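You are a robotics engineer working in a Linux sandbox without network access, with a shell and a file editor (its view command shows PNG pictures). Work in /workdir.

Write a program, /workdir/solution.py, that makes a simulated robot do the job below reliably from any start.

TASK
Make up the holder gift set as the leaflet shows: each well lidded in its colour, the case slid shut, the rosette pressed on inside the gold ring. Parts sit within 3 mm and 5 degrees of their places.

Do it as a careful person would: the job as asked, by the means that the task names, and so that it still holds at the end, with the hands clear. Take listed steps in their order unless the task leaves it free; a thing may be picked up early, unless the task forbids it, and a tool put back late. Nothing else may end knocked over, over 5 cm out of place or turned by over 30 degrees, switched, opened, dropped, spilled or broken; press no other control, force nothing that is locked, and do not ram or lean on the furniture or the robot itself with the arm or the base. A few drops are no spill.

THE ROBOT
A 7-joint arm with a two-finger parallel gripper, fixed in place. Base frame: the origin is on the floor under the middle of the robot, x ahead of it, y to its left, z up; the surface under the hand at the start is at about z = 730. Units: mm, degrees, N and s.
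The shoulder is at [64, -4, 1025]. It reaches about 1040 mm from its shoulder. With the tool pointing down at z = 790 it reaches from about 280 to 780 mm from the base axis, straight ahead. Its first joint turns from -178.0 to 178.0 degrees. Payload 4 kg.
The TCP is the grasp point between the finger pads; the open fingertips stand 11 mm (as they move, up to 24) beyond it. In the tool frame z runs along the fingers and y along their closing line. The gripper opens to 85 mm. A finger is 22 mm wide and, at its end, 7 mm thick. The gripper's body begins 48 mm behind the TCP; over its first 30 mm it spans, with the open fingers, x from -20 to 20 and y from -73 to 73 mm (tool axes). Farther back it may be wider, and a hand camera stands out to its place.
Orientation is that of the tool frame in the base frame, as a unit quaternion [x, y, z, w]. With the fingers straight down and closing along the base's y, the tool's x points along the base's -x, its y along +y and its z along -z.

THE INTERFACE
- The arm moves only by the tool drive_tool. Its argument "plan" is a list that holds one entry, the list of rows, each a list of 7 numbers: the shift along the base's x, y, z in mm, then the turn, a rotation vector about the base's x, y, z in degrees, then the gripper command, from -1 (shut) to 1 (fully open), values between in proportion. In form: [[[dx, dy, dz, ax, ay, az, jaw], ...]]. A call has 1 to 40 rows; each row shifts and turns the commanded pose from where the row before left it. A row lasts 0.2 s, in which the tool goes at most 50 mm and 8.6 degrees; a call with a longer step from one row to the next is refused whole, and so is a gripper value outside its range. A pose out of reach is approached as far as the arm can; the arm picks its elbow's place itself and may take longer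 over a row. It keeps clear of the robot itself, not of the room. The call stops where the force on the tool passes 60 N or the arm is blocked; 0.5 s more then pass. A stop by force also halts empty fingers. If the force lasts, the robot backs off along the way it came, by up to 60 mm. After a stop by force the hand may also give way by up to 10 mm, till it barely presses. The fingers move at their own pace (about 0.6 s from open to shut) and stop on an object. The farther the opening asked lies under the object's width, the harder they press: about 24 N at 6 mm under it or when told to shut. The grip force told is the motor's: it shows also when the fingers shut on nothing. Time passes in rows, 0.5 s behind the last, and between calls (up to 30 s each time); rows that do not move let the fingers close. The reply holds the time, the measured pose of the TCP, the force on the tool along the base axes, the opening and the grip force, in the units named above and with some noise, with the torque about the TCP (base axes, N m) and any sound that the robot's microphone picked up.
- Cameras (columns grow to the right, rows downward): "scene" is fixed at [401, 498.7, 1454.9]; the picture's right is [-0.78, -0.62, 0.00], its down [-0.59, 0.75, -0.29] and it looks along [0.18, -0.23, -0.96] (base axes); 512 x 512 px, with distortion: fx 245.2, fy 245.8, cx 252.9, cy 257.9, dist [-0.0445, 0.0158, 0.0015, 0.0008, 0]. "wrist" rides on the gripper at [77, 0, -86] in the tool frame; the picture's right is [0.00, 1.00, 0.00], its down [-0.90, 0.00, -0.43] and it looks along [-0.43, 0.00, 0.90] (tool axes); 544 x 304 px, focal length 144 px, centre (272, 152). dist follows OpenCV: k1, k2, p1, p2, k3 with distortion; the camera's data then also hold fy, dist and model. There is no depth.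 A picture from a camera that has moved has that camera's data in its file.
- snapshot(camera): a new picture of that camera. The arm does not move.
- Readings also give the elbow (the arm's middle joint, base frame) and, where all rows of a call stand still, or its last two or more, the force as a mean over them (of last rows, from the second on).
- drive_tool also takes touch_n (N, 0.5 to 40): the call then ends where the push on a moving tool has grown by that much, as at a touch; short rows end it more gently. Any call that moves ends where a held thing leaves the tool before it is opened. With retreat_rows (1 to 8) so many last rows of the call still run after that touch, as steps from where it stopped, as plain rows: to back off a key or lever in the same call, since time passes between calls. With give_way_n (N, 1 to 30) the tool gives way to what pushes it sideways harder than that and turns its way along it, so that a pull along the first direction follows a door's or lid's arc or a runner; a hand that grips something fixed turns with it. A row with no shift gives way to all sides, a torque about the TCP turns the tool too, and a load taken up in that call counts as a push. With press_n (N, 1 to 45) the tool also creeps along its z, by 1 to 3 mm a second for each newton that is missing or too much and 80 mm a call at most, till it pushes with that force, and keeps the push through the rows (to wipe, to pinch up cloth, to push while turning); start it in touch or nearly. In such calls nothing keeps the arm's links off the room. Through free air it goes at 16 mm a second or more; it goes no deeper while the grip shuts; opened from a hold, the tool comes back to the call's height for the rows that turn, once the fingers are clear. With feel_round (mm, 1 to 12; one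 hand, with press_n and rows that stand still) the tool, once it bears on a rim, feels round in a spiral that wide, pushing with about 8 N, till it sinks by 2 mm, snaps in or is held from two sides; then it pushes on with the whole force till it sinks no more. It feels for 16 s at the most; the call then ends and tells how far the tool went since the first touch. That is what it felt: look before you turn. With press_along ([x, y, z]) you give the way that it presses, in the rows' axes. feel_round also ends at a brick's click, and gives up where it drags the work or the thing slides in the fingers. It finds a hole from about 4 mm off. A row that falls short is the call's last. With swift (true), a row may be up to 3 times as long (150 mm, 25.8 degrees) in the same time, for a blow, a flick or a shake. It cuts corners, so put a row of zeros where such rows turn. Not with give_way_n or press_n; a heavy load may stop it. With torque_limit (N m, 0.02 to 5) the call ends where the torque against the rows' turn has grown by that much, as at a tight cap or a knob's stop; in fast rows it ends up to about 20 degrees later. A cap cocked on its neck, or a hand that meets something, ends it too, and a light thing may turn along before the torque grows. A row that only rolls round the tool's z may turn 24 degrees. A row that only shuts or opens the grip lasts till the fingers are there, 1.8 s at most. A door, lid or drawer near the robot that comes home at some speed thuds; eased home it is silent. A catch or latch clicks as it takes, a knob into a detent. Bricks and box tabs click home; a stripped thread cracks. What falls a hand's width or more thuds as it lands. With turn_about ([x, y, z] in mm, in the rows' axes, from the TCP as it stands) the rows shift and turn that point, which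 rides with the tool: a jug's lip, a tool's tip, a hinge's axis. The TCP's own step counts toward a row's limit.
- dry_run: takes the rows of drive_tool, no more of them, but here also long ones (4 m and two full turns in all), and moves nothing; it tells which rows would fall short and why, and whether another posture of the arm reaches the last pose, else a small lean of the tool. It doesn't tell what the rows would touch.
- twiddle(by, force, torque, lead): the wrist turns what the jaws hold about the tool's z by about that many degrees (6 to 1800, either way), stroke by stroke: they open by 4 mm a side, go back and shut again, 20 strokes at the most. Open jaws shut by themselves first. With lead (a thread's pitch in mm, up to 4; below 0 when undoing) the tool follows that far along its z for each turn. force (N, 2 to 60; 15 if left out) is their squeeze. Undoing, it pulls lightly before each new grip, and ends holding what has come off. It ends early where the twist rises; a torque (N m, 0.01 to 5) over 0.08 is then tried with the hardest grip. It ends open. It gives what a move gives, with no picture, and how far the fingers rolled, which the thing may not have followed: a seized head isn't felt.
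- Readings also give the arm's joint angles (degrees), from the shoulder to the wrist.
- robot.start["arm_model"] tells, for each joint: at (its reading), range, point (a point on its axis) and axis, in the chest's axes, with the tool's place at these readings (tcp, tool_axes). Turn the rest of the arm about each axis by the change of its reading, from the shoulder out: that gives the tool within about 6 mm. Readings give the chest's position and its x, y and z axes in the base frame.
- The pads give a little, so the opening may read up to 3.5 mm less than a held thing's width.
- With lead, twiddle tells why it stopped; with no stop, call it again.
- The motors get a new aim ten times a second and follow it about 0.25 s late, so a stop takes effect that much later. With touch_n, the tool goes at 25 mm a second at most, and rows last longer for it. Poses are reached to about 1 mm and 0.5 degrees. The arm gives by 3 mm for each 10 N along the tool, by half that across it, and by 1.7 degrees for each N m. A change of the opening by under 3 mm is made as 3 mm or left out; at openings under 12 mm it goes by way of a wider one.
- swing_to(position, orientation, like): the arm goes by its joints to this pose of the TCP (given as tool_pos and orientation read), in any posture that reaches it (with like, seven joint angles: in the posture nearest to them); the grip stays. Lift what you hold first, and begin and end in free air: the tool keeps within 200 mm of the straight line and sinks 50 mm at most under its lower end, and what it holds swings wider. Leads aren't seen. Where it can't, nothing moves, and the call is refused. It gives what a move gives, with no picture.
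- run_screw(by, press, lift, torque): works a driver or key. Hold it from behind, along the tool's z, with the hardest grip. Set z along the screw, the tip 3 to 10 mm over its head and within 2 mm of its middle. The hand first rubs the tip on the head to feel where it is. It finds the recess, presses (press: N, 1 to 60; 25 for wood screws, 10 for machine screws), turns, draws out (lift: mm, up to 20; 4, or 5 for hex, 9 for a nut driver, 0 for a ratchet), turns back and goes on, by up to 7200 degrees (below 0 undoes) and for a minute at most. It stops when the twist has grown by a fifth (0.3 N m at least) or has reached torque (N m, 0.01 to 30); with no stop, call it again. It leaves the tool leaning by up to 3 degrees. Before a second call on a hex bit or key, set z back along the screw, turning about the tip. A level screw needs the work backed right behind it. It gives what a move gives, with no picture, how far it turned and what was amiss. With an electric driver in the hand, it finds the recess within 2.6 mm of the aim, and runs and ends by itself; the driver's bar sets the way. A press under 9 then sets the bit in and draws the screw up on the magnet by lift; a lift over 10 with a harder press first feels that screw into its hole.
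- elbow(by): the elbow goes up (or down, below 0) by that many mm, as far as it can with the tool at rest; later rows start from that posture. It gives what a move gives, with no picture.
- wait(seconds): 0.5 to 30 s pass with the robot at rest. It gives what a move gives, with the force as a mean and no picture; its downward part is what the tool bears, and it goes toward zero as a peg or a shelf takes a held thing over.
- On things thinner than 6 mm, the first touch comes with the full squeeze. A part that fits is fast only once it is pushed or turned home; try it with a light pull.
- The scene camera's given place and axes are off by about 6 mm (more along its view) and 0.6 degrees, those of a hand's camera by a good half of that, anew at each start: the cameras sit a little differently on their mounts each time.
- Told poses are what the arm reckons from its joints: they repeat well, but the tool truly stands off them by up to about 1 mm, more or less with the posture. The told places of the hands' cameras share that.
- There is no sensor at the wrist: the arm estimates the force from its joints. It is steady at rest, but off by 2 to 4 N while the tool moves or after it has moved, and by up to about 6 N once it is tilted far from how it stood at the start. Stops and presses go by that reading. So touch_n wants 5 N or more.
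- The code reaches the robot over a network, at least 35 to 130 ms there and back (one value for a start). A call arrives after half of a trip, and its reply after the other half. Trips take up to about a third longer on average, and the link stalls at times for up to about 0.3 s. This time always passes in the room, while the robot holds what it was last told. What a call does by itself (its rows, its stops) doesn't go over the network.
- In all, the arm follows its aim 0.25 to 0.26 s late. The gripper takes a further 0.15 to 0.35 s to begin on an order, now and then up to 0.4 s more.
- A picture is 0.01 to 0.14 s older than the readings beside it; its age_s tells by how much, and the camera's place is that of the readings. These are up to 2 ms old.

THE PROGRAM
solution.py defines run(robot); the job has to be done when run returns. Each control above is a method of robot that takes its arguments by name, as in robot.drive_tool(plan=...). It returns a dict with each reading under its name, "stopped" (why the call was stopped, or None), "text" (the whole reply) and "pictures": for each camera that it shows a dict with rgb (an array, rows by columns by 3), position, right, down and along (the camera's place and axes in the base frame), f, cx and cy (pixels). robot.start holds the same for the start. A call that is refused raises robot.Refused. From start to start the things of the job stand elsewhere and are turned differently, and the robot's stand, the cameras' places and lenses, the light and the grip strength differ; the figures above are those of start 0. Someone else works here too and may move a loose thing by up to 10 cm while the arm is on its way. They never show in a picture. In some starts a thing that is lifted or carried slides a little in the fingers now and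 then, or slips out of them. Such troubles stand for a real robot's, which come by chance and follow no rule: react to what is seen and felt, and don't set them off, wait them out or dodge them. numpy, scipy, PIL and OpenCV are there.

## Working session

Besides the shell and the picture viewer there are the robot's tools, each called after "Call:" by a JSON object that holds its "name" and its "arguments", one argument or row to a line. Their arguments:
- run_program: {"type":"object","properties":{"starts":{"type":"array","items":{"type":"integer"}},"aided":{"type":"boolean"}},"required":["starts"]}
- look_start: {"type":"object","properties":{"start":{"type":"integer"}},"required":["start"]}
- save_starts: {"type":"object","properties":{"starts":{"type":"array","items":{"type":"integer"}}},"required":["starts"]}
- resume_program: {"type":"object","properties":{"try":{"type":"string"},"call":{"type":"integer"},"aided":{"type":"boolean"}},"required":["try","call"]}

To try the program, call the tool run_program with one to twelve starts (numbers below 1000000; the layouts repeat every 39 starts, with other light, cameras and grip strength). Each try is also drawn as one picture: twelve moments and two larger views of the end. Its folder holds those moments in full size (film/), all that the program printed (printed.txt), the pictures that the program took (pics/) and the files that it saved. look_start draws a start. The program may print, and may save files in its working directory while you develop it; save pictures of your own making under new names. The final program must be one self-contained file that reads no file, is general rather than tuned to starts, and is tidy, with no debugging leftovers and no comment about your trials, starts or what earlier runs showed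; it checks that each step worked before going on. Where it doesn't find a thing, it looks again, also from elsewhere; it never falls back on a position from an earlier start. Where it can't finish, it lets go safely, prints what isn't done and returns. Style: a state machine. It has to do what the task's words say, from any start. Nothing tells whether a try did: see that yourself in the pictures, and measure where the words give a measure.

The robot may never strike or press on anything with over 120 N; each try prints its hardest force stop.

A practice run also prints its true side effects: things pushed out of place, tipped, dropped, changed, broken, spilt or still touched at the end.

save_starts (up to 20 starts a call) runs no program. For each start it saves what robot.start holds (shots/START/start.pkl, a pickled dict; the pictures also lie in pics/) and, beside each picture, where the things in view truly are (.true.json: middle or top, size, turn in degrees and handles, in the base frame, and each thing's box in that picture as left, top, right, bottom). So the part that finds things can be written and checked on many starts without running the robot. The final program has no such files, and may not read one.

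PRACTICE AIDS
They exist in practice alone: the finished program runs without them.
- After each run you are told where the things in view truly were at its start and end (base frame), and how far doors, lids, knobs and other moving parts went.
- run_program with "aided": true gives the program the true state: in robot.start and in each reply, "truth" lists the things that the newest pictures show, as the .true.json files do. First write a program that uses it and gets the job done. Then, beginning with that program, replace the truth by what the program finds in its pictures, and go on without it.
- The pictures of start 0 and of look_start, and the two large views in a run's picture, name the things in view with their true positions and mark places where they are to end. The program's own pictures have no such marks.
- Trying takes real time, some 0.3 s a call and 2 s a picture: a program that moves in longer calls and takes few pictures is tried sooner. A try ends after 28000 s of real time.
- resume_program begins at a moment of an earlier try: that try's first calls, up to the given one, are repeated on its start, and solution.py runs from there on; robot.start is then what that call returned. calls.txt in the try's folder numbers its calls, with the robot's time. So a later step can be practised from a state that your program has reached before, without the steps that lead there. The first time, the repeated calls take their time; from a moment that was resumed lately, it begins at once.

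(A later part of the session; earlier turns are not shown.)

```bash
cd /workdir && cat src/e_sight.py src/f_find.py
```

```text
# ---------------------------------------------------------------- sight

class Eye:
    """What has been learnt about the hand camera: how it sits on its mount, and the table's colour."""

    def __init__(self):
        self.mount = np.zeros(6)
        self.grey = None


class View:
    """One picture of the hand camera, in units of the table's colour."""

    def __init__(self, picture, eye, opening, margin=4):
        axes = np.array([picture["right"], picture["down"], picture["along"]], float).T
        self.told = Pose(picture["position"], Rotation.from_matrix(axes).as_matrix())
        self.hand = self.told @ CAMERA.inverse()
        self.eye, self.f = eye, picture["f"]
        self.centre = np.array([picture["cx"], picture["cy"]]) - 0.5
        self.clear = np.zeros(picture["rgb"].shape[:2], np.uint8)
        self.clear[3:-30, 3:-3] = 1
        for link in fingers(opening) + HAND_BODY[:1]:
            self.block_out(link.placed(self.hand), margin)
        rgb = picture["rgb"].astype(np.float32)
        self.grey = self.table_colour(rgb) if eye.grey is None else eye.grey
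        self.image = rgb / self.grey

    @property
    def camera(self):
        return self.told.nudged(self.eye.mount)

    def table_colour(self, rgb):
        """The commonest plain colour on the upper half of the picture."""
        pixels = rgb[:len(rgb) // 2:3, ::3].reshape(-1, 3)
        colour = np.median(pixels, axis=0)
        for spread in (0.3, 0.2, 0.12):
            near = np.abs(pixels / np.maximum(colour, 1) - 1).max(1) < spread
            colour = np.median(pixels[near], axis=0) if near.any() else colour
        return np.maximum(colour, 1)

    def pixels(self, local):
        """Where points given in the camera's frame show."""
        return self.f * local[..., :2] / np.maximum(local[..., 2:], 1.0) + self.centre

    def project(self, points):
        return self.pixels(self.camera.inverse()(points))

    def block_out(self, solid, margin):
        corners = self.camera.inverse()(solid.lattice(10))
        corners = corners[corners[:, 2] > 15]
        if len(corners):
            hull = cv2.convexHull(self.pixels(corners).round().astype(np.int32))
            cv2.fillConvexPoly(self.clear, hull, 0)
            cv2.polylines(self.clear, [hull], True, 0, 2 * margin)

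    def shows(self, pixels):
        size = np.array(self.clear.shape[::-1]) - 1
        columns, rows = np.moveaxis(np.clip(pixels.round(), 0, size).astype(int), -1, 0)
        return self.clear[rows, columns] > 0

    def sample(self, pixels):
        pixels = np.clip(pixels, -9, 9999).astype(np.float32)
        return cv2.remap(self.image, pixels[..., 0], pixels[..., 1], cv2.INTER_CUBIC, borderMode=cv2.BORDER_REPLICATE)

    def sees(self, points, blockers=()):
        seen = self.shows(self.project(points))
        for solid in blockers:
            seen &= ~solid.hides(points, self.camera.p)
        return seen

    def colours(self, points, blockers=()):
        """The colours at those of the points that are in view."""
        return self.sample(self.project(points)[None])[0][self.sees(points, blockers)]

    def plan(self, frame, radius, cell, blockers=()):
        """The picture laid onto the plane z = 0 of a frame (rows along y), and where it holds."""
        steps = np.arange(-int(radius / cell), int(radius / cell) + 1) * cell
        points = frame(np.stack([*np.meshgrid(steps, steps), np.zeros((len(steps),) * 2)], -1))
        return self.sample(self.project(points)), self.sees(points.reshape(-1, 3), blockers).reshape(points.shape[:2]), steps

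    def edges(self, outline, local, solids, reach):
        """Look for the outline's edges, within `reach` pixels of where the pose `local` (camera frame) puts them.

        Gives the points' numbers, the pixels found, the directions across, and how many points were in view.
        """
        eye = local.inverse().p
        points = local(outline.point)
        pixels = self.pixels(points)
        along, inward = (self.pixels(points + 0.2 * way @ local.R.T) - pixels for way in (outline.along, outline.inward))
        along /= np.linalg.norm(along, axis=1, keepdims=True) + 1e-9
        across = along[:, ::-1] * (-1, 1)
        width = (inward * across).sum(1)
        across *= np.sign(width)[:, None]
        seen = (points[:, 2] > 20) & self.shows(pixels) & (np.abs(width) > 0.03)
        seen &= outline.side * ((eye - outline.point) * outline.inward).sum(1) >= 0
        for solid in solids:
            seen &= ~solid.hides(outline.point, eye)

        steps = np.arange(-reach - 1.5, reach + 1.6, 0.5)
        line = pixels[:, None] + steps[:, None] * across[:, None]
        profile = sum(self.sample(line + k * along[:, None]) for k in (-1, 0, 1)) / 3
        profile = (profile * outline.tint[:, None]).sum(2)
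        slope = (profile[:, 4:] + profile[:, 3:-1] - profile[:, 1:-3] - profile[:, :-4]) / 3
        before, peak, after, steps = slope[:, :-2], slope[:, 1:-1], slope[:, 2:], steps[3:-3]
        merit = np.where((peak >= before) & (peak > after) & (peak > 0.04), peak * np.exp(-0.8 * (steps / reach) ** 2), 0)
        numbers = np.flatnonzero(seen & (merit.max(1) > 0))
        best = numbers, merit[numbers].argmax(1)
        offset = steps[best[1]] + 0.25 * (before[best] - after[best]) / (before[best] + after[best] - 2 * peak[best])
        return numbers, pixels[numbers] + offset[:, None] * across[numbers], across[numbers], int(seen.sum())


def fit_edges(views, outline, solids, place, spread, reaches):
    """Find x such that the outline, at place(x, k) in the camera frame of view k, lies on the pictures' edges.

    `spread` tells how far each entry of x may be from zero.  Also gives the share of edge points that agree.
    """
    spread = np.array(spread, float)
    free = np.flatnonzero(spread)
    x = np.zeros(len(spread))

    def misses(x):
        return np.concatenate([((view.pixels(place(x, k)(outline.point[numbers])) - pixels) * across).sum(1)
                               for k, (view, (numbers, pixels, across, _)) in enumerate(zip(views, found))])

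    for reach in reaches:
        found = [view.edges(outline, place(x, k), solids, reach) for k, view in enumerate(views)]
        miss = misses(x)
        if len(miss) < 10:
            return x, 0.0
        slopes = np.array([misses(x + 0.01 * np.eye(len(x))[k]) - miss for k in free]).T / 0.01
        prior, step = 0.5 / spread[free] ** 2, np.zeros(len(free))
        for tolerance in (0.6 * reach, 0.3 * reach, 0.2 * reach, 0.2 * reach):
            weighted = slopes.T / (1 + ((miss + slopes @ step) / tolerance) ** 2)
            step = -np.linalg.solve(weighted @ slopes + np.diag(prior), weighted @ miss + prior * x[free])
        x[free] += step
    in_view = sum(count for *_, count in found)
    return x, float((np.abs(misses(x)) < 0.8).sum() / max(in_view, 0.25 * len(outline.point)))


def refine(thing, views, spread, reaches=(4, 3, 2, 2), blockers=(), outline=None, pivot=None):
    """The thing with its pose fitted to the views; it may shift and turn by `spread` in the pivot's axes."""
    pivot = pivot or thing.pose
    rest = pivot.inverse() @ thing.pose
    cameras = [view.camera.inverse() for view in views]
    solids = thing.kind.solids + [solid.placed(thing.pose.inverse()) for solid in blockers]
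    x, score = fit_edges(views, outline or thing.kind.outline, solids,
                         lambda x, k: cameras[k] @ pivot.nudged(x) @ rest, spread, reaches)
    return Thing(thing.kind, pivot.nudged(x) @ rest, score)


def calibrate(case, views):
    """Fit the camera's mount and the case together, to views from different sides."""
    def place(x, k):
        sway = np.r_[x[12 + 3 * k:15 + 3 * k], 0, 0, 0]
        return views[k].told.nudged(x[6:12] + sway).inverse() @ case.pose.nudged(x[:6])

    spread = [15, 15, 0, 0, 0, 3] + [3.0] * 3 + [0.4] * 3 + [0.4] * 3 * len(views)
    x, score = fit_edges(views, CASE.outline, CASE.solids, place, spread, (9, 7, 5, 4, 3, 2, 2, 2))
    return Thing(CASE, case.pose.nudged(x[:6]), score), x[6:12]


def search(view, kind, ground, radius, cell, count, least, blockers=()):
    """Poses on the plane z = 0 of `ground`, within a radius of its origin, at which the kind's top face shows best."""
    face = kind.face
    top = np.median(face.point[:, 2])
    frame = ground @ Pose(Z * (kind.rest + top))
    size = int(np.linalg.norm(face.point[:, :2], axis=1).max() / cell) + 2
    image, clear, steps = view.plan(frame, radius + size * cell, cell, blockers)
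    tints, groups = np.unique(face.tint, axis=0, return_inverse=True)
    slopes = []
    for tint in tints:
        measure = cv2.GaussianBlur(image @ tint.astype(np.float32), (0, 0), 0.9)
        slope = np.array(np.gradient(measure))[::-1]
        slopes.append(slope * clear / np.maximum(np.linalg.norm(slope, axis=0), 0.04))

    yaws = np.arange(0, kind.period or 1, max(4.0, 100.0 / size))
    scores = np.zeros((len(yaws), *clear.shape), np.float32)
    for score, yaw in zip(scores, yaws):
        turned = face.placed(flat(0, 0, 0, yaw))
        columns, rows = (turned.point[:, :2] / cell).round().astype(int).T + size
        for group, axis in itertools.product(range(len(tints)), range(2)):
            kernel = np.zeros((2 * size + 1,) * 2, np.float32)
            np.add.at(kernel, (rows, columns), turned.inward[:, axis] * (groups.ravel() == group) / len(rows))
            score += cv2.filter2D(slopes[group][axis], -1, kernel, borderType=cv2.BORDER_CONSTANT)

    best = scores.max(0) * (np.hypot(*np.meshgrid(steps, steps)) <= radius)
    rows, columns = np.nonzero((best > least) & (best == cv2.dilate(best, np.ones((7, 7)))))
    order = np.argsort(-best[rows, columns])[:count]
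    return [Thing(kind, frame @ flat(steps[c], steps[r], -top, yaws[scores[:, r, c].argmax()]), best[r, c])
            for r, c in zip(rows[order], columns[order])]


# ---------------------------------------------------------------- finding things

def fretwork(cell):
    """How the cover's plate looks from above, roughly."""
    xs, ys = (np.arange(-int(half / cell), int(half / cell) + 1) * cell for half in (102, 48))
    points = np.array([(x, y, 0) for y in ys for x in xs])
    holes = sum(np.exp(-(((petal.inverse()(points) - (6.5, 0, 0)) / (4.5, 2.6, 1)) ** 2).sum(1)) for petal in PETALS)
    return -holes.reshape(len(ys), len(xs)).astype(np.float32)


FRETWORK_CELL = 1.5
FRETWORK = fretwork(FRETWORK_CELL)


def match_fretwork(view, cover, slack):
    """The cover, slid in its own plane by up to `slack` to where the fretwork agrees best; scored by that."""
    image, clear, steps = view.plan(cover.pose, 102 + slack, FRETWORK_CELL)
    measure = image @ np.float32((0.8, 0.2, -0.7))
    margin = (len(steps) - len(FRETWORK)) // 2 - int(slack / FRETWORK_CELL)
    weight = clear.astype(np.float32)
    mean = cv2.GaussianBlur(measure * weight, (0, 0), 14) / (cv2.GaussianBlur(weight, (0, 0), 14) + 1e-3)
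    scores = cv2.matchTemplate(((measure - mean) * weight)[margin:-margin], FRETWORK, cv2.TM_CCOEFF_NORMED)
    _, score, _, where = cv2.minMaxLoc(scores)
    shift = (where - (np.array(scores.shape[::-1]) - 1) / 2) * FRETWORK_CELL
    return Thing(COVER, cover.pose.nudged([*shift, 0, 0, 0, 0]), score)


def settle_cover(cover, view, blockers):
    """Fit a roughly known cover: by its rim, then by its fretwork, which also scores it."""
    cover = refine(cover, [view], (15, 15, 6, 4, 4, 5), (7, 5, 4, 3), blockers, COVER.face)
    cover = match_fretwork(view, cover, 24)
    if cover.score > 0.12:
        cover = refine(cover, [view], (4, 4, 5, 3, 3, 2), (3, 2, 2, 1.5), blockers)
    return match_fretwork(view, cover, 0)


def lip_evidence(view, cover, blockers):
    """How well the rim, and the redder wood of the lip, agree with the cover lying this way round."""
    colours = view.colours(cover.pose([(LIP[0] + 5, y, LIP[2]) for y in range(-45, 46, 10)]), blockers)
    reddish = (colours[:, 1] < 0.72 * colours[:, 0]).sum() - 0.5 * len(colours)
    return reddish / 20 + refine(cover, [view], (0.1, 0, 0, 0, 0, 0), (2,), blockers, COVER.face).score


def find_covers(view, ground, radius, blockers):
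    guesses = search(view, COVER, ground, radius, 4.0, 5, 0.4, blockers)
    guesses += [guess.turned(180) for guess in guesses]
    best = max((settle_cover(guess, view, blockers) for guess in guesses), key=lambda cover: cover.score, default=None)
    if best is None or best.score < 0.5:
        return []
    local = ground.inverse() @ best.pose
    if local.tilt > 20 or abs(local.p[2] - COVER.rest) > 26:
        return []
    return [max((best, best.turned(180)), key=lambda cover: lip_evidence(view, cover, blockers))]


def rings(radii, z):
    return np.concatenate([Outline.ring((0, 0, z), radius, 1, BRIGHT, 20).point for radius in radii])


def shades(colours):
    """Hue (-180 to 180), saturation and value."""
    hsv = cv2.cvtColor(np.maximum(colours, 0).reshape(1, -1, 3), cv2.COLOR_RGB2HSV).reshape(colours.shape)
    return wrap(hsv[..., 0]), hsv[..., 1], hsv[..., 2]


def bare(colours):
    _, saturation, value = shades(colours)
    return (saturation < 0.15) & (value > 0.55) & (value < 1.2)


def stands_on_table(view, thing, radius, blockers):
    """Tells a thing from a printed picture of it."""
    colours = view.colours(thing.pose(rings((radius, radius + 6), 0)), blockers + thing.solids)
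    return len(colours) >= 8 and bare(colours).mean() > 0.4


def round_kind(view, pose, blockers):
    """Which of the round things has the colours seen at this pose."""
    points = pose(rings((10, 13, 16), DISC))
    colours = view.colours(points, blockers)
    if len(colours) < 20:
        return None
    hue, saturation, value = shades(colours)
    roughness = np.median(np.abs(np.diff(value)) / np.maximum(value[1:] + value[:-1], 0.01) * 2)
    hue, saturation, value = np.median([hue, saturation, value], axis=1)
    if -18 < hue < 12 and saturation > 0.4 and value > 0.6:
        return LIDS["red"]
    if 105 < hue < 165 and saturation > 0.24:
        return LIDS["green"]
    if 39 < hue < 62 and saturation > 0.5 and roughness < 0.075 and value > 0.8:
        return LIDS["yellow"]
    if 35.5 < hue < 50 and saturation > 0.45 and roughness > 0.085:
        return ROSETTE
    return None


def find_lids(view, ground, radius, blockers):
    lids = []
    for kind in LIDS.values():
        for guess in search(view, kind, ground, radius, 2.0, 12, 0.55, blockers):
            lid = refine(guess, [view], (5, 5, 0, 0, 0, 0), (3, 2, 2), blockers, kind.face)
            if lid.score > 0.55 and round_kind(view, lid.pose, blockers + lid.solids[:1]) is kind:
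                lids.append(lid)
    return [lid for lid in lids if stands_on_table(view, lid, 32, blockers)]


def off_colour(image, background):
    """How far the colour, whatever its brightness, is from that of the pixels marked as background."""
    tone = image / np.maximum(image.sum(2, keepdims=True), 0.05)
    return np.linalg.norm(tone - np.median(tone[background], axis=0), axis=2)


def centre_rosette(view, rosette):
    """Move the pose to the middle of the patch that differs in colour from the table."""
    pose = rosette.pose
    for _ in range(3):
        image, _, steps = view.plan(pose.shifted(Z * 7), 26, 0.5)
        x, y = np.meshgrid(steps, steps)
        distance = np.hypot(x, y)
        contrast = off_colour(image, (distance > 24) & (distance < 26))
        patch = (distance < 13) | (distance < 25.5) & (contrast > 0.5 * np.median(contrast[distance < 17]))
        pose = pose.nudged([x[patch].mean(), y[patch].mean(), 0, 0, 0, 0])
    return Thing(ROSETTE, pose, rosette.score)


def rosette_on_cover(view, cover):
    """The rosette's place in the cover's frame, or None: the middle of a patch that is yellower or brighter than the wood."""
    image, clear, steps = view.plan(cover.pose.shifted(Z * 7), 105, 0.5)
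    x, y = np.meshgrid(steps, steps)
    radius = np.hypot(x, y)
    around = (radius > 30) & (radius < 33)
    contrast, glare = off_colour(image, around), image[..., 1] / np.median(image[around][:, 1])
    wood = clear & (np.abs(y) < 52) & ((radius < 25) | (radius > 29.5))

    density = cv2.blur((wood & (contrast > 0.06) & (glare > 0.55)).astype(np.float32), (60, 60))
    _, most, _, spot = cv2.minMaxLoc(density)
    note("  density", most)  # DEV
    if most < 0.35:
        return None
    spot = steps[list(spot)]
    for _ in range(10):
        distance = np.hypot(x - spot[0], y - spot[1])
        gold = (contrast > 0.5 * np.median(contrast[distance < 17])) | (glare > 1.2)
        patch = (distance < 17) | (distance < 24) & gold & wood
        spot = np.array([x[patch].mean(), y[patch].mean()])
    return np.r_[spot, 0]


def find_rosettes(view, ground, radius, blockers):
    guesses = search(view, ROSETTE, ground, radius, 2.0, 12, 0.6, blockers)
    return [centre_rosette(view, guess) for guess in guesses
            if round_kind(view, guess.pose, blockers) is ROSETTE and stands_on_table(view, guess, 32, blockers)]


def find_blocks(view, ground, radius, blockers):
    blocks = [refine(guess, [view], (5, 5, 0, 0, 0, 5), (3, 2, 2), blockers)
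              for guess in search(view, BLOCK, ground, radius, 2.0, 6, 0.55, blockers)]
    return [block for block in blocks if block.score > 0.87 and stands_on_table(view, block, 58, blockers)]


def find_strays(views, kind, levels, blockers):
    """Blocks or lids that have come to lie somewhere in the case, perhaps atilt."""
    guesses = [guess for level in levels for guess in search(views[0], kind, level, CASE_SIZE[0], 2.0, 4, 0.35, blockers)]
    strays = [refine(guess, views, (5, 5, 6, 10, 10, 6 if kind.period else 0), (7, 5, 4, 3, 2, 2), blockers) for guess in guesses]
    return [stray for stray in strays if kind is BLOCK or round_kind(views[0], stray.pose, blockers + stray.solids[:1]) is kind]


def find_case(view):
    guesses = search(view, CASE, table_at(view.camera.p), 450, 3.5, 3, 0.4)
    cases = [refine(guess, [view], (15, 15, 8, 0, 0, 5), (5, 4, 3, 2, 2)) for guess in guesses]
    for case in sorted(cases, key=lambda case: -case.score):
        felt = view.colours(case.pose([(x, y, FELT) for x in (-35, 35) for y in range(-40, 41, 8)]), case.solids)
        if case.score > 0.45 and len(felt) >= 6 and np.mean(felt[:, 1] < 0.45 * felt[:, 0]) > 0.7:
            return Thing(CASE, case.pose.levelled(TABLE))
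    return None


def find_leaflets(view, bench, blockers):
    """Sheets that stand behind the case and face the robot."""
    leaflets = []
    for guess in search(view, LEAFLET, table_at(view.camera.p), 650, 6.0, 14, 0.6, blockers):
        local = bench.inverse() @ guess.pose
        paper = view.colours(guess.pose(SHEET([(x, 15, 0) for x in range(-200, 201, 10)])))
        table = view.colours(guess.pose([(x, -10, 0) for x in range(-200, 201, 10)]))
        if (abs(local.yaw) < 25 and CASE_SIZE[1] < local.p[1] < 350 and min(len(paper), len(table)) >= 10
                and bare(table).mean() > 0.5 and np.median(paper.min(1)) > 1.15 * np.median(table)):
            leaflets.append(refine(guess, [view], (40, 8, 0, 0, 0, 4), (8, 6, 4, 3, 2), blockers))
    return [leaflet for leaflet in leaflets if leaflet.score > 0.55]


def find_edge(view, bench):
    """The bench's frame, moved toward the robot as far as the clearest step from table to floor."""
    image, clear, steps = view.plan(bench, 450, 3.0)
    slope = np.gradient(cv2.GaussianBlur(image.mean(2), (0, 0), 1.0), axis=0)
    steepness = [np.median(row[seen]) if seen.sum() > 60 and y < -CASE_SIZE[1] - 30 else 0 for row, seen, y in zip(slope, clear, steps)]
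    return bench @ Pose(Y * steps[np.argmax(steepness)])


def distinct(things, apart):
    """Of things that lie closer than `apart`, only the best."""
    kept = []
    for thing in sorted(things, key=lambda thing: -thing.score):
        if all(gap(thing.pose.p, other.pose.p) > apart for other in kept):
            kept.append(thing)
    return kept


FINDERS = {BLOCK: find_blocks, COVER: find_covers, ROSETTE: find_rosettes, **dict.fromkeys(LIDS.values(), find_lids)}
```

```bash
cd /workdir && cat src/g_plan.py
```

```text
# ---------------------------------------------------------------- grips

class Handle:
    """How a kind of thing is taken: the openings to use, and the hand's possible poses in the thing's frame."""

    def __init__(self, width, gape, release):
        self.width, self.gape, self.release = width, gape, release
        self.holds = []

    def add(self, spot, yaw, pitch, lean=0, cost=0.0):
        """The middle between the fingertips comes over `spot`, and their lowest corner to its height."""
        axes = hand_axes(yaw, pitch, lean)
        rise = 11 * abs(axes[2, 0]) + (self.width / 2 + 7.5) * abs(axes[2, 1])
        hold = Pose(np.add(spot, Z * rise) - axes[:, 2] * fingertip(self.width), axes)
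        self.holds.append((cost + abs(pitch) + 4 * abs(lean), hold))


def make_handles():
    block, lid, cover, rosette = Handle(45, 62, 52), Handle(14, 30, 24), Handle(11.6, 28, 24), Handle(37, 52, 48)
    for pitch in range(0, 41, 5):
        for yaw in range(0, 360, 15):
            lid.add(turn(Z * yaw)[:, 0] * pitch / 4.5 + Z * 12.5, yaw, pitch)
        for yaw in (0, 180):
            block.add(Z * (21 - pitch / 6), yaw, pitch)
            for lean in (-20, -10, 10, 20):
                block.add(Z * (16 - abs(lean) / 2), yaw, pitch, lean)
        for side, back in itertools.product((-1, 1), (0, 15, 30)):
            cover.add(((LIP[0] + COVER_ENDS[1]) / 2, -side * back, 1.5), side * 90, pitch, cost=back / 2)

    # The rosette's flanks slope too much to be pinched.  So the hand leans, with one pad flat on a flank and
    # the other reaching down past the opposite rim, which has to overhang the table's edge.
    for yaw, side in ((0, 1), (180, -1)):
        axes = hand_axes(yaw, 0, side * 18)
        reach = (0, -side * rosette.width / 2, 4.5 - fingertip(rosette.width))
        rosette.holds.append((0.0, Pose(-Y * ROSETTE_SIZE[0] + axes @ reach, axes)))
    return {BLOCK: block, COVER: cover, ROSETTE: rosette, **dict.fromkeys(LIDS.values(), lid)}


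HANDLES = make_handles()
FORK, FORK_LEAD = 12.0, 30.0       # the opening with which the rosette is pushed, and how far ahead of the TCP it then lies
INSET = 10.5                       # of the rosette's middle from the table's edge, when it is taken


def leans(hold):
    """Whether the pads stand askew to the faces that they press."""
    return abs(hold.R[2, 1]) > 0.1


@functools.lru_cache(maxsize=None)
def hand_points(opening):
    return np.concatenate([link.lattice(14) for link in fingers(opening)] + [part.lattice(30) for part in HAND_BODY])


def strain(hand):
    """A cost for how awkward a pose is for the arm."""
    length, roll = stretch(hand), abs(roll_of(hand))
    if not FOLD < length < REACH or roll > MAX_ROLL:
        return np.inf
    return 0.08 * roll + 0.5 * max(length - (REACH - 20), 0) + max(FOLD + 30 - length, 0)


def crowding(hand, opening, solids):
    """A cost for how near the hand comes to the solids."""
    points = hand(hand_points(opening))
    gaps = np.array([solid.distance(points).min() for solid in solids
                     if solid.distance(hand.p[None])[0] < 200] + [np.inf])
    return np.inf if gaps.min() < 0 else 0.6 * (np.maximum(10 - gaps, 0) ** 2).sum()


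def cheapest(options, extra):
    """Of (cost, value) pairs, the one with the lowest cost + extra(value); extra is never negative."""
    best = (np.inf, None)
    for cost, value in sorted(options, key=lambda option: option[0]):
        if cost >= best[0]:
            break
        best = min(best, (cost + extra(value), value), key=lambda option: option[0])
    return best


def plan_put(kind, hold, goals, solids):
    """(cost, goal): the best of the goal poses for a thing that is held so."""
    return cheapest([(strain(goal @ hold) + strain(goal.shifted(Z * 25) @ hold), goal) for goal in goals],
                    lambda goal: crowding(goal @ hold, HANDLES[kind].release, solids))


def access(hand, kind, solids):
    """A cost for how narrow the last part of the way to a grip is."""
    return sum(crowding(hand @ Pose(Z * -back), HANDLES[kind].gape, solids) for back in (0, 20))


def plan_take(thing, solids, onward=lambda hold: 0.0):
    """(cost, hold): the best way to take the thing; onward(hold) is the cost of what is to follow."""
    def extra(hold):
        cost = access(thing.pose @ hold, thing.kind, solids)
        return cost + onward(hold) if cost < np.inf else cost

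    return cheapest([(cost + strain(thing.pose @ hold), hold) for cost, hold in HANDLES[thing.kind].holds], extra)


def plan_rest(part, hold, later_holds, bench, solids):
    """(cost, pose): where on the bare table to put a held part down, so that one of the later holds can take it."""
    kind = part.kind
    footprint = np.concatenate([solid.lattice(25) for solid in kind.solids])
    options = []
    for x, y, yaw in itertools.product(range(-350, 351, 50), range(-230, 101, 30), range(0, 360, 30)):
        pose = bench.frame @ flat(x, y, -footprint[:, 2].min(), yaw)
        room = bench.room(pose(footprint)).min()
        if room > 8:
            cost = strain(pose @ hold) + 0.03 * gap(pose.p, part.pose.p) + max(30 - room, 0)
            options += [(cost + more + strain(pose @ later), (pose, later)) for more, later in later_holds]
    cost, best = cheapest(options, lambda option: sum(access(option[0] @ grip, kind, solids) for grip in (hold, option[1])))
    return cost, best and best[0]


def plan_shove(start, end, solids, run_up=16):
    """(cost, (from, to)): hand poses with which the parted fingertips push the rosette from start to end."""
    way = (end - start) / gap(end, start)
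    options = []
    for back, pitch, lean in itertools.product((0, 180), range(-45, 46, 5), (-8, 0, 8)):
        axes = hand_axes(heading(way) + back, pitch, lean)
        rise = 2.5 + 11 * abs(axes[2, 0]) + (FORK / 2 + 7.5) * abs(axes[2, 1])
        hands = [Pose(spot - way * lead + Z * rise - axes[:, 2] * fingertip(FORK), axes)
                 for spot, lead in ((start, FORK_LEAD + run_up + abs(pitch) / 4), (end, FORK_LEAD))]
        options.append((abs(pitch) + 4 * abs(lean) + sum(map(strain, hands)), hands))
    return cheapest(options, lambda hands: sum(crowding(hands[0].shifted(share * (hands[1].p - hands[0].p)), FORK, solids)
                                               for share in np.linspace(0, 1, 5)))


def plan_haul(thing, bench, solids, blocked):
    """Hand poses for a push that brings a part which can't be taken to where it can, or else nearer.

    The directions in `blocked` have been tried in vain.
    """
    points = np.concatenate([solid.lattice(8) for solid in thing.solids])
    middle = (points.min(0) + points.max(0)) / 2
    options = []
    for angle, length in itertools.product(range(0, 360, 30), (40, 80, 120)):
        way = turn(Z * (thing.pose.yaw + angle)) @ X
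        moved = Thing(thing.kind, thing.pose.shifted(way * length))
        track = np.concatenate([points + way * far for far in range(20, length + 1, 40)])
        if min(solid.distance(track).min() for solid in solids) > 0 and bench.edge.inverse()(moved.pose.p)[1] > 60:
            ahead, aside = ((points - middle) @ np.c_[way, np.cross(Z, way)]).T
            rear = ahead[np.abs(aside) < 14].min()
            height = max(points[(np.abs(aside) < 14) & (ahead < rear + 15), 2].min(), TABLE)
            start = np.r_[middle[:2], height] + way * (rear + FORK_LEAD - 11)
            farness = min(stretch(moved.pose @ hold) for _, hold in HANDLES[thing.kind].holds)
            cost = length / 4 + 0.1 * gap(moved.pose.p, bench.frame(Y * -130)) + min(plan_take(moved, solids)[0], farness)
            cost += 100 * sum(way @ other > 0.93 for other in blocked)
            options.append((cost, (start, start + way * length, solids, 26)))
    cost, push = cheapest(options, lambda push: plan_shove(*push)[0])
    return plan_shove(*push)[1] if cost < np.inf else None


def plan_herding(rosette, bench, solids, stuck):
    """Hand poses for the next push on the best way to a spot on the table's edge where the rosette can be taken.

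    A rosette that sticks to the table is not forced toward the edge, over which it might jump.
    """
    def toll(a, b):
        points = np.linspace(a, b, 2 + int(gap(a, b) / 10))[1:]
        walls = np.min([solid.distance(points + Z * 6) for solid in solids], axis=0)
        room = np.where(np.linalg.norm(points - start, axis=1) < 50, walls, np.minimum(bench.room(points), walls))
        return 0.0 if gap(a, b) < 1 else 60 + gap(a, b) + 3 * np.maximum(45 - room, 0).sum() + 1000 * (walls < 22).sum()

    start = rosette.pose.p
    x, y, _ = bench.edge.inverse()(start)
    bends = [start] + [start + turn(Z * angle) @ (X * length) for angle in range(0, 360, 30) for length in (70, 150)]
    bends = [(toll(start, bend), bend) for bend in bends if bend is start or bench.edge.inverse()(bend)[1] > 40]
    routes = []
    for along in x + np.arange(-360, 361, 40):
        spot = bench.edge @ flat(along, INSET, 0)
        grip = plan_take(Thing(ROSETTE, spot), solids)[0] + 20 * max(60 - bench.room(spot(Y * 20)), 0)
        if along == x and y > INSET and not (stuck and y < 60):
            routes.append((grip + toll(start, spot.p), spot.p))
        gate = spot(Y * 45)
        if gap(gate, start) > 20:
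            routes += [(grip + cost + toll(bend, gate) + toll(gate, spot.p), gate if bend is start else bend) for cost, bend in bends]

    for cost, end in sorted(routes, key=lambda route: route[0])[:60]:
        if gap(start, end) > 240:
            end = start + (end - start) * 180 / gap(start, end)
        hands = plan_shove(start, end, solids)[1]
        if cost < np.inf and hands:
            return hands
    return None


def camera_over(spot, yaw, pitch=0.0):
    """A hand pose that has the camera at the spot, tipped further if the arm is too short."""
    while True:
        axes = hand_axes(yaw, pitch)
        hand = Pose(spot - axes @ CAMERA.p, axes)
        if stretch(hand) < REACH or pitch > 40:
            return within_reach(hand)
        pitch += 3


# ---------------------------------------------------------------- the table

class Bench:
    """What is known of the table.  Its frame lies under the case, with y away from the robot."""

    CELL, SPAN = 5.0, 600.0

    def __init__(self, case):
        self.case = case
        self.frame = case.pose if abs(wrap(case.pose.yaw + 90 - bearing(case.pose.p))) < 90 else case.turned(180).pose
        self.loose, self.leaflets = [], []
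        self.edge = self.clearance = None

    @property
    def bulk(self):
        return [CASE_BULK.placed(self.case.pose)]

    @property
    def sill(self):
        """The outer edge of the case's open end, on which a fallen cover may lean."""
        return self.case.pose @ Pose((CASE_SIZE[0], 0, SILL))

    def solids(self, but=None):
        stops = Box.between((-CASE_SIZE[0] - 13, -CASE_SIZE[1] - 13, 0), (CASE_SIZE[0] + 13, CASE_SIZE[1] + 13, 12))
        things = [self.case, *self.leaflets, *self.loose]
        return [stops.placed(self.case.pose)] + [solid for thing in things if thing is not but for solid in thing.solids]

    def chart(self, views):
        """Note the leaflets, the front edge and the bare table that the views show."""
        free = False
        for view in views:
            self.leaflets = distinct(self.leaflets + find_leaflets(view, self.frame, self.bulk), 300)
            image, clear, steps = view.plan(self.frame, self.SPAN, self.CELL, self.bulk)
            free = free | clear & bare(image)
        edge = np.median([self.frame.inverse()(find_edge(view, self.frame).p)[1] for view in views])
        self.edge = self.frame @ Pose(Y * edge)
        free = cv2.medianBlur(free.astype(np.uint8), 3)
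        free[steps < edge + 10] = 1
        self.clearance = self.CELL * cv2.distanceTransform(free, cv2.DIST_L2, 3)

    def room(self, points):
        """How far it is from the points to anything that stands on the table; nothing for points off the table."""
        cells = ((self.frame.inverse()(points)[..., :2] + self.SPAN) / self.CELL).round().astype(int)
        columns, rows = np.clip(cells, 0, len(self.clearance) - 1).T
        return self.clearance[rows, columns] * (self.edge.inverse()(points)[..., 1] > 10)

    def update(self, view, centre, radius, kinds):
        """Replace what is remembered of these kinds around a spot by what the view shows."""
        found = [thing for finder in dict.fromkeys(FINDERS[kind] for kind in kinds)
                 for thing in finder(view, table_at(centre), radius, self.bulk)]
        covers = [thing for thing in found if thing.kind is COVER]
        if COVER in kinds and gap(centre, self.sill.p) < radius + 120 and not (covers and covers[0].pose.tilt < 8):
            ramps = [self.sill @ Pose(R=turn(Y * slope)) @ Pose((90, 0, -6)) for slope in (0, 8, 16, 23)]
            covers += [cover for ramp in ramps for cover in find_covers(view, ramp, 70, self.bulk)]
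            found = [thing for thing in found if thing.kind is not COVER] + distinct(covers, np.inf)
        found = distinct([thing for thing in found if abs(self.frame.inverse()(thing.pose.p)[0]) < self.SPAN - 40], 28)

        def outdated(old):
            if any(gap(old.pose.p, new.pose.p) < 28 or old.kind is new.kind is COVER for new in found):
                return True
            in_view = view.sees(old.pose(old.kind.face.point), self.bulk).mean() > 0.9
            return old.kind in kinds and gap(old.pose.p, centre) < radius - 10 and in_view

        self.loose = [thing for thing in self.loose if not outdated(thing)] + found
        return found

    def forget(self, thing):
        self.loose = [other for other in self.loose if other is not thing]
```

```bash
cd /workdir && sed -n 1,370p src/h_job.py
```

```text
# ---------------------------------------------------------------- the job

FAR_ROW, NEAR_ROW = ("red", "yellow", "green"), ("yellow", "green", "red")     # from the closed end, as in the leaflet
TRAVEL = TABLE + 135.0
MAX_TRIES = 20                                # for one step
DETOUR = 400.0                                # the cost of putting a part down to take it anew
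SLIPS = ((0, 0), (4, 0), (0, 9), (0, -9), (4, 9), (4, -9), (8, 0))       # how a part may sag and swing in the fingers
RETRIES = ((0, 0), (-1.4, -0.5), (0.5, 1.4), (1.4, -0.5), (-1.1, 1.1), (0, -1.6), (0, 0))      # where to feel for a pocket or well
GOOD_HOLD = {BLOCK: 0.75, COVER: 0.62, **dict.fromkeys(LIDS.values(), 0.6)}
SHUT = flat(0, 0, SILL + 0.5 + PLATE)         # the cover, in the case's frame
MOUTH = SHUT @ Pose((243.0, 0.0, 2.4))        # the cover in front of the grooves, which flare there
FERRY = TABLE + 95.0                          # the height at which the cover is carried
PUSH_FORCE, PRESS_FORCE = 15.0, 18.0          # on the rosette
LOOKOUTS = ((280, -110), (0, -110), (-280, -110), (-220, 40), (0, 50), (220, 40), (-400, -60), (400, -60), (-150, -200), (120, -200))


class Step:
    """One part that has to go to one place, which is given in the case's frame."""

    def __init__(self, name, kind, place, base=None):
        self.name, self.kind, self.place, self.base = name, kind, place, base
        self.result = None
        self.tries = 0

    def attempt(self):
        self.tries += 1
        if self.tries > MAX_TRIES:
            raise GiveUp(f"no success with: {self.name}")


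def leaflet_steps():
    blocks = [Step(f"block in pocket {k + 1}", BLOCK, flat(x, 0, FLOOR, 90)) for k, x in enumerate(POCKETS)]
    lids = [Step(f"{colour} lid on the {row} well of block {k + 1}", LIDS[colour],
                 flat(POCKETS[k], y, FLOOR + BLOCK_SIZE[2] - PLUG), blocks[k])
            for row, y, colours in (("far", WELL, FAR_ROW), ("near", -WELL, NEAR_ROW)) for k, colour in enumerate(colours)]
    cover = Step("case slid shut", COVER, SHUT)
    return blocks + lids + [cover, Step("rosette pressed on", ROSETTE, SHUT, cover)]


class GiveUp(Exception):
    """The job can't be finished."""


class Lost(Exception):
    """The part has left the fingers."""


class Job:
    """The state machine.  Each state is a method that does its work and returns the next state."""

    def __init__(self, robot):
        self.robot, self.arm, self.eye = robot, Arm(robot), Eye()
        self.steps = leaflet_steps()
        self.bench = self.step = self.target = self.goal = None
        self.hold = None              # the hand's pose in the frame of the part
        self.laden = self.mending = self.pressed = False
        self.sweeps = iter((0, -30, 30, -60, 60, -90, 90))
        self.blocked = []             # directions in which a part could not be hauled
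        self.pushed_from = None       # where the rosette lay before the last push on the table
        self.nudges = []              # how far the rosette was from the ring's middle before each nudge

    def run(self):
        state = self.find_case
        while state:
            checkpoint(self, state)  # DEV
            try:
                state = state()
            except Lost:
                state = self.recover
            except (GiveUp, self.robot.Refused) as trouble:
                print("Stopped:", trouble)
                state = None if state == self.finish else self.finish
        for step in self.steps:
            if not step.result:
                print("Not done:", step.name)

    # ---- moving and looking

    def look(self, margin=4):
        picture = self.robot.snapshot(camera="wrist")["pictures"]["wrist"]
        return View(picture, self.eye, self.arm.opening, margin)

    def check_grip(self):
        arm = self.arm
        if self.laden and (arm.opening < HANDLES[self.step.kind].width - 5 or arm.squeeze < 0.5 and arm.mean_squeeze() < 0.25):
            self.laden = False
            raise Lost

    def go(self, *goals, **options):
        """A move through free air, which has to end at the last goal with the load still in the fingers."""
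        for _ in range(3):
            arrived = self.arm.move(*goals, **options)
            self.check_grip()
            if arrived:
                return
            goals = goals[int(np.argmin([np.linalg.norm(goal.p - self.arm.pose.p) for goal in goals])):]
        raise GiveUp("the arm is blocked")

    def rise(self, height):
        self.go(within_reach(self.arm.aim.shifted(Z * height)), step=max(8.0, height / 5))

    def travel(self, goal, height=TRAVEL):
        """Up, across and down; from and to the back of the table by way of the case's line."""
        def lifted(pose):
            return within_reach(pose.shifted(Z * max(height - pose.p[2], 0)))

        def drawn_in(pose, limit):
            return pose.shifted(-frame.R[:, 1] * max(frame.inverse()(pose.p)[1] - limit, 0))

        frame, ends = self.bench.frame, [lifted(self.arm.aim), lifted(goal)]
        between = [drawn_in(end, 20) for end in ends] if gap(ends[0].p, ends[1].p) > 80 else []
        way = [ends[0], *between, ends[1]]
        way = [pose for pose, last in zip(way, [self.arm.aim] + way) if np.abs(pose.p - last.p).max() > 2 or pose.yaw != last.yaw]
        self.go(*way, goal)

    def ferry(self, goal):
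        """Carry the long cover to a pose; it turns about its middle, over the open table."""
        start = self.arm.aim @ self.hold.inverse()
        clearing = self.bench.case.pose(X * 270) - self.bench.frame.R[:, 1] * 150
        way = [flat(*spot[:2], FERRY, yaw) for spot, yaw in ((clearing, start.yaw), (clearing, goal.yaw), (goal.p, goal.yaw))]
        self.go(*(within_reach(pose @ self.hold) for pose in [*way, goal]), step=22, about=self.hold.inverse().p)

    def look_from(self, x, y, height, pitch=0.0):
        """A picture with the camera over a spot of the bench."""
        frame = self.bench.frame
        self.travel(camera_over(frame((x, y, height)), frame.yaw + 90, pitch))
        return self.look()

    def look_at(self, point, height):
        """A picture from as nearly above the point as the arm and the leaflets allow."""
        x, y, _ = self.bench.frame.inverse()(point)
        for back in range(0, 200, 25):
            hand = camera_over(self.bench.frame((x, max(y, -170) - back, height)), self.bench.frame.yaw + 90)
            if crowding(hand, FULL_OPENING, self.solids()) == 0:
                break
        self.travel(hand, min(TRAVEL, hand.p[2]))
        return self.look()

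    def ease(self, hand):
        self.go(hand, step=6, spin=2)

    def lower(self, depth, force=7):
        """Down until the hand or its load bears on something."""
        self.arm.shift(Z * -depth, 1.0, touch_n=force)

    def let_go(self):
        self.laden = False
        self.arm.grip(HANDLES[self.step.kind].release)
        self.rise(28)

    # ---- what is known

    def wanted(self):
        return {step.kind for step in self.steps if not step.result}

    def placed(self, but=None):
        return [solid for step in self.steps if step.result and step is not but for solid in step.result.solids]

    def solids(self, but=None):
        return self.bench.solids(but) + self.placed()

    def place_of(self, step):
        """Where the step's part belongs, given how the part below it has come to lie."""
        place = self.bench.case.pose @ step.place
        if step.base and step.base.result:
            ideal, actual = self.bench.case.pose @ step.base.place, step.base.result.pose
            actual = flat(*actual.p[:2], ideal.p[2], ideal.yaw + wrap(actual.yaw - ideal.yaw, 180))
            place = actual @ ideal.inverse() @ place
        return place

    def goals(self):
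        """The poses at which the carried part may arrive."""
        kind, place = self.step.kind, self.place_of(self.step)
        if kind is COVER:
            return [self.bench.case.pose @ MOUTH]
        if kind is ROSETTE:       # tipped about its middle, so that its far rim is as low as the lower fingertip
            return [place @ flat(0, 0, 0, yaw) @ Pose((0, -1.5, 3.9), turn(X * -8)) for yaw in (-157.5, -22.5, 22.5, 157.5)]
        if self.step is self.steps[0]:       # tipped, so that the fingers clear the end wall
            place = place @ Pose(Z * 1.6, turn(X * 4))
        return [place @ flat(0, 0, 0, yaw) for yaw in range(0, 360, kind.period or 15)]

    def plan(self, thing):
        solids, goals = self.solids(thing), self.goals()

        def onward(hold):
            return DETOUR if leans(hold) and thing.kind is not ROSETTE else min(plan_put(thing.kind, hold, goals, solids)[0], DETOUR)

        return plan_take(thing, solids, onward)

    def case_shift(self, views, blockers):
        """How the case shows in these views, relative to where it is known to be."""
        known = self.bench.case
        seen = refine(known, views, (1.5, 1.5, 0.7, 0, 0, 0.4), (3, 2, 2), blockers)
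        note("  case", seen.score, *describe(known.pose, known.pose, seen.pose))  # DEV
        return seen.pose @ known.pose.inverse() if seen.score > 0.3 else Pose()

    def held(self, view):
        """The part as it lies in the fingers, which may have squared it up or let it slide."""
        kind = self.step.kind
        pads = view.hand @ Pose(Z * (fingertip(HANDLES[kind].width) - 6))
        known = pads.inverse() @ view.hand @ self.hold.inverse()
        upright = known.R[:, 2]
        squared = np.cross(Y, upright) * np.degrees(np.arcsin(upright[1])) / np.hypot(upright[0], upright[2])
        changes = [Pose()] + [Pose(known.R[:, 2] * -sag, turn(Y * swing) @ turn(squared)) for sag, swing in SLIPS]
        best = Thing(kind, pads @ known, 0.0)
        for number, change in enumerate(changes):
            if number > 1 and (best.score > GOOD_HOLD[kind] or not kind.period):
                break
            part = Thing(kind, pads @ change @ known)
            if kind is COVER:
                part = refine(part, [view], (2, 0.7, 2, 3, 3, 1.5), (7, 5, 4), outline=COVER.face, pivot=pads)
                part = refine(part, [view], (3, 0.7, 2, 1.5, 4, 1.5), (3, 2, 2, 1.5), pivot=pads)
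            elif kind is BLOCK:
                part = refine(part, [view], (3, 0.7, 2, 1.5, 4, 1.5), (5, 4, 3, 2, 2), pivot=pads)
            else:
                part = refine(part, [view], (3, 0.5, 0, 0, 0, 0), (5, 4, 3, 2, 2), outline=kind.in_hand, pivot=pads)
            if part.score > max(best.score + 0.03, 0.6 * GOOD_HOLD[kind]):
                best = part
        note("  held", kind.name, best.score, number, *describe(pads, pads @ known, best.pose), self.arm.opening, *truth(best))  # DEV
        self.hold = best.pose.inverse() @ view.hand
        return best

    # ---- states: getting to know the table

    def find_case(self):
        arm = self.arm
        self.rise(max(0, 1040 - arm.pose.p[2]))
        middle = float(np.clip(bearing(np.array(self.robot.start["tool_pos"])), 25, 45))
        for sweep in self.sweeps:
            arm.unwind(Pose(SHOULDER + turn(Z * (middle + sweep)) @ (470, 0, 0), hand_axes(middle + sweep, 15)))
            view = self.look()
            case = find_case(view)
            if case:
                self.eye.grey = view.grey
                self.bench = Bench(case)
                return self.calibrate
        raise GiveUp("the case is not to be seen")

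    def calibrate(self):
        frame, views = self.bench.frame, []
        for spot, yaw, pitch in (((0, -70, 190), 90, 20), ((-40, -50, 140), 10, 0), ((50, -70, 150), 170, 0), ((0, -40, 125), 90, 12)):
            self.travel(within_reach(frame @ Pose(spot, hand_axes(yaw, pitch))), TABLE + 125)
            views.append(self.look())
        case, mount = max((calibrate(self.bench.case.turned(yaw), views) for yaw in (0, 180)), key=lambda fit: fit[0].score)
        note("case", case.pose.p.round(2).tolist(), case.pose.yaw, case.score, mount.round(3).tolist(), *truth(case))  # DEV
        if case.score < 0.45:
            return self.find_case
        self.eye.mount, self.bench = mount, Bench(case)
        return self.survey

    def survey(self):
        self.arm.set_jaws(FULL_OPENING)
        views = [self.look_from(x, y, 370, 24) for x, y in LOOKOUTS[:3]]
        self.bench.chart(views)
        for view in views:
            self.bench.update(view, view.camera.p, 330, self.wanted())
        note("edge", self.bench.frame.inverse()(self.bench.edge.p)[1], [(t.kind.name, *self.bench.frame.inverse()(t.pose.p)[:2].round().tolist()) for t in self.bench.loose + self.bench.leaflets])  # DEV
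        return self.choose

    def choose(self):
        step = next((step for step in self.steps if not step.result), None)
        if step is None:
            return self.finish
        fresh, self.step = step is not self.step, step
        if fresh and step.kind is COVER:
            return self.survey
        step.attempt()
        things = [thing for thing in self.bench.loose if thing.kind is step.kind]
        if not things:
            return self.hunt
        if step.kind is ROSETTE:
            self.target = max(things, key=lambda thing: thing.score)
            return self.herd
        self.target = min(things, key=lambda thing: self.plan(thing)[0])
        return self.approach

    def hunt(self):
        """Look for the missing part from one spot after another, the nearest first."""
        here = self.bench.frame.inverse()(self.arm.pose.p)
        self.arm.set_jaws(FULL_OPENING)
        for x, y in sorted(LOOKOUTS, key=lambda spot: gap(here[:2], np.array(spot))):
            view = self.look_from(x, y, 290, 20)
            if any(thing.kind is self.step.kind for thing in self.bench.update(view, view.camera.p, 280, [self.step.kind])):
                return self.choose
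        raise GiveUp(f"no {self.step.kind.name} is to be seen")

    def recover(self):
        """The part has slipped out: see where it has come to lie."""
        lost = self.arm.pose @ self.hold.inverse()
        note("  LOST at", self.bench.frame.inverse()(lost.p))  # DEV
        self.arm.grip(HANDLES[self.step.kind].release)
        self.rise(28)
        self.arm.set_jaws(FULL_OPENING)
        view = self.look_at(lost.p, 260)
        note("  lies", *truth(Thing(self.step.kind, lost)))  # DEV
        self.bench.update(view, lost.p, 200, self.wanted())
        if self.bench.bulk[0].distance(table_at(lost.p).p[None])[0] > (130 if self.step.kind is COVER else 50):
            return self.choose
        return self.check_top if self.step.kind in (COVER, ROSETTE) else self.inspect

    # ---- states: taking a part

    def sight_target(self, view):
        """Find the target and its neighbours again.  Gives how far the target has moved."""
        kind, old = self.step.kind, self.target
        found = [thing for thing in self.bench.update(view, old.pose.p, 130, self.wanted() - {COVER} | {kind}) if thing.kind is kind]
        if not found:
            self.bench.forget(old)
            return np.inf
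        seen = self.target = min(found, key=lambda thing: gap(thing.pose.p, old.pose.p))
        if kind is BLOCK and abs(wrap(seen.pose.yaw - old.pose.yaw)) > 90:
            seen.pose = seen.turned(180).pose
        note("  seen", kind.name, seen.score, self.bench.frame.inverse()(seen.pose.p), *truth(seen))  # DEV
        turned = 0 if kind is ROSETTE else abs(wrap(seen.pose.yaw - old.pose.yaw))
        return max(gap(seen.pose.p, old.pose.p), 1.5 * turned)

    def approach(self):
        kind = self.step.kind
        cost, self.hold = self.plan(self.target)
        if self.hold is None:
            return self.haul
        self.arm.set_jaws(HANDLES[kind].gape)
        self.travel(within_reach(self.target.pose @ self.hold @ Pose(Z * -70)))
        note(self.step.name, "cost", cost, "tip", 180 - self.hold.tilt, "lean", float(np.degrees(np.arcsin(self.hold.R[2, 1]))), "roll", roll_of(self.arm.pose))  # DEV
        if self.sight_target(self.look()) > 10 or access(self.target.pose @ self.hold, kind, self.solids(self.target)) == np.inf:
            return self.choose
        return self.grasp

    def haul(self):
        """Push a part that is out of reach or hemmed in to a better spot."""
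        self.arm.set_jaws(60)
        if self.sight_target(self.look_at(self.target.pose.p, 230)) > 10:
            return self.choose
        hands = plan_haul(self.target, self.bench, self.solids(self.target), self.blocked)
        if hands is None:
            raise GiveUp(f"the {self.step.kind.name} lies where the fingers can't get at it")
        if not self.shove(*hands):
            self.blocked.append((hands[1].p - hands[0].p) / gap(hands[1].p, hands[0].p))
        self.bench.forget(self.target)
        return self.survey

    def grasp(self):
        arm, handle = self.arm, HANDLES[self.step.kind]
        hand = self.target.pose @ self.hold
        self.go(hand @ Pose(Z * -32), step=20)
        arm.move(hand, step=5, touch_n=9)
        miss = np.linalg.norm(arm.pose.p - hand.p)
        note("  down", arm.pose.p - hand.p, arm.force)  # DEV
        if miss < 5:
            self.hold = self.target.pose.inverse() @ arm.pose
            arm.grip(0)
            note("  grip", arm.opening, arm.squeeze, arm.force)  # DEV
            if -3.5 < arm.opening - handle.width < 7:
                self.bench.forget(self.target)
                self.laden = True
                return self.carry
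            arm.grip(handle.gape)
        self.go(within_reach(hand @ Pose(Z * -70)), step=15)
        self.sight_target(self.look())
        return self.choose

    def carry(self):
        kind = self.step.kind
        if kind is COVER:
            self.draw_cover()
        else:
            self.rise(25)
        part = self.held(self.look(1))
```

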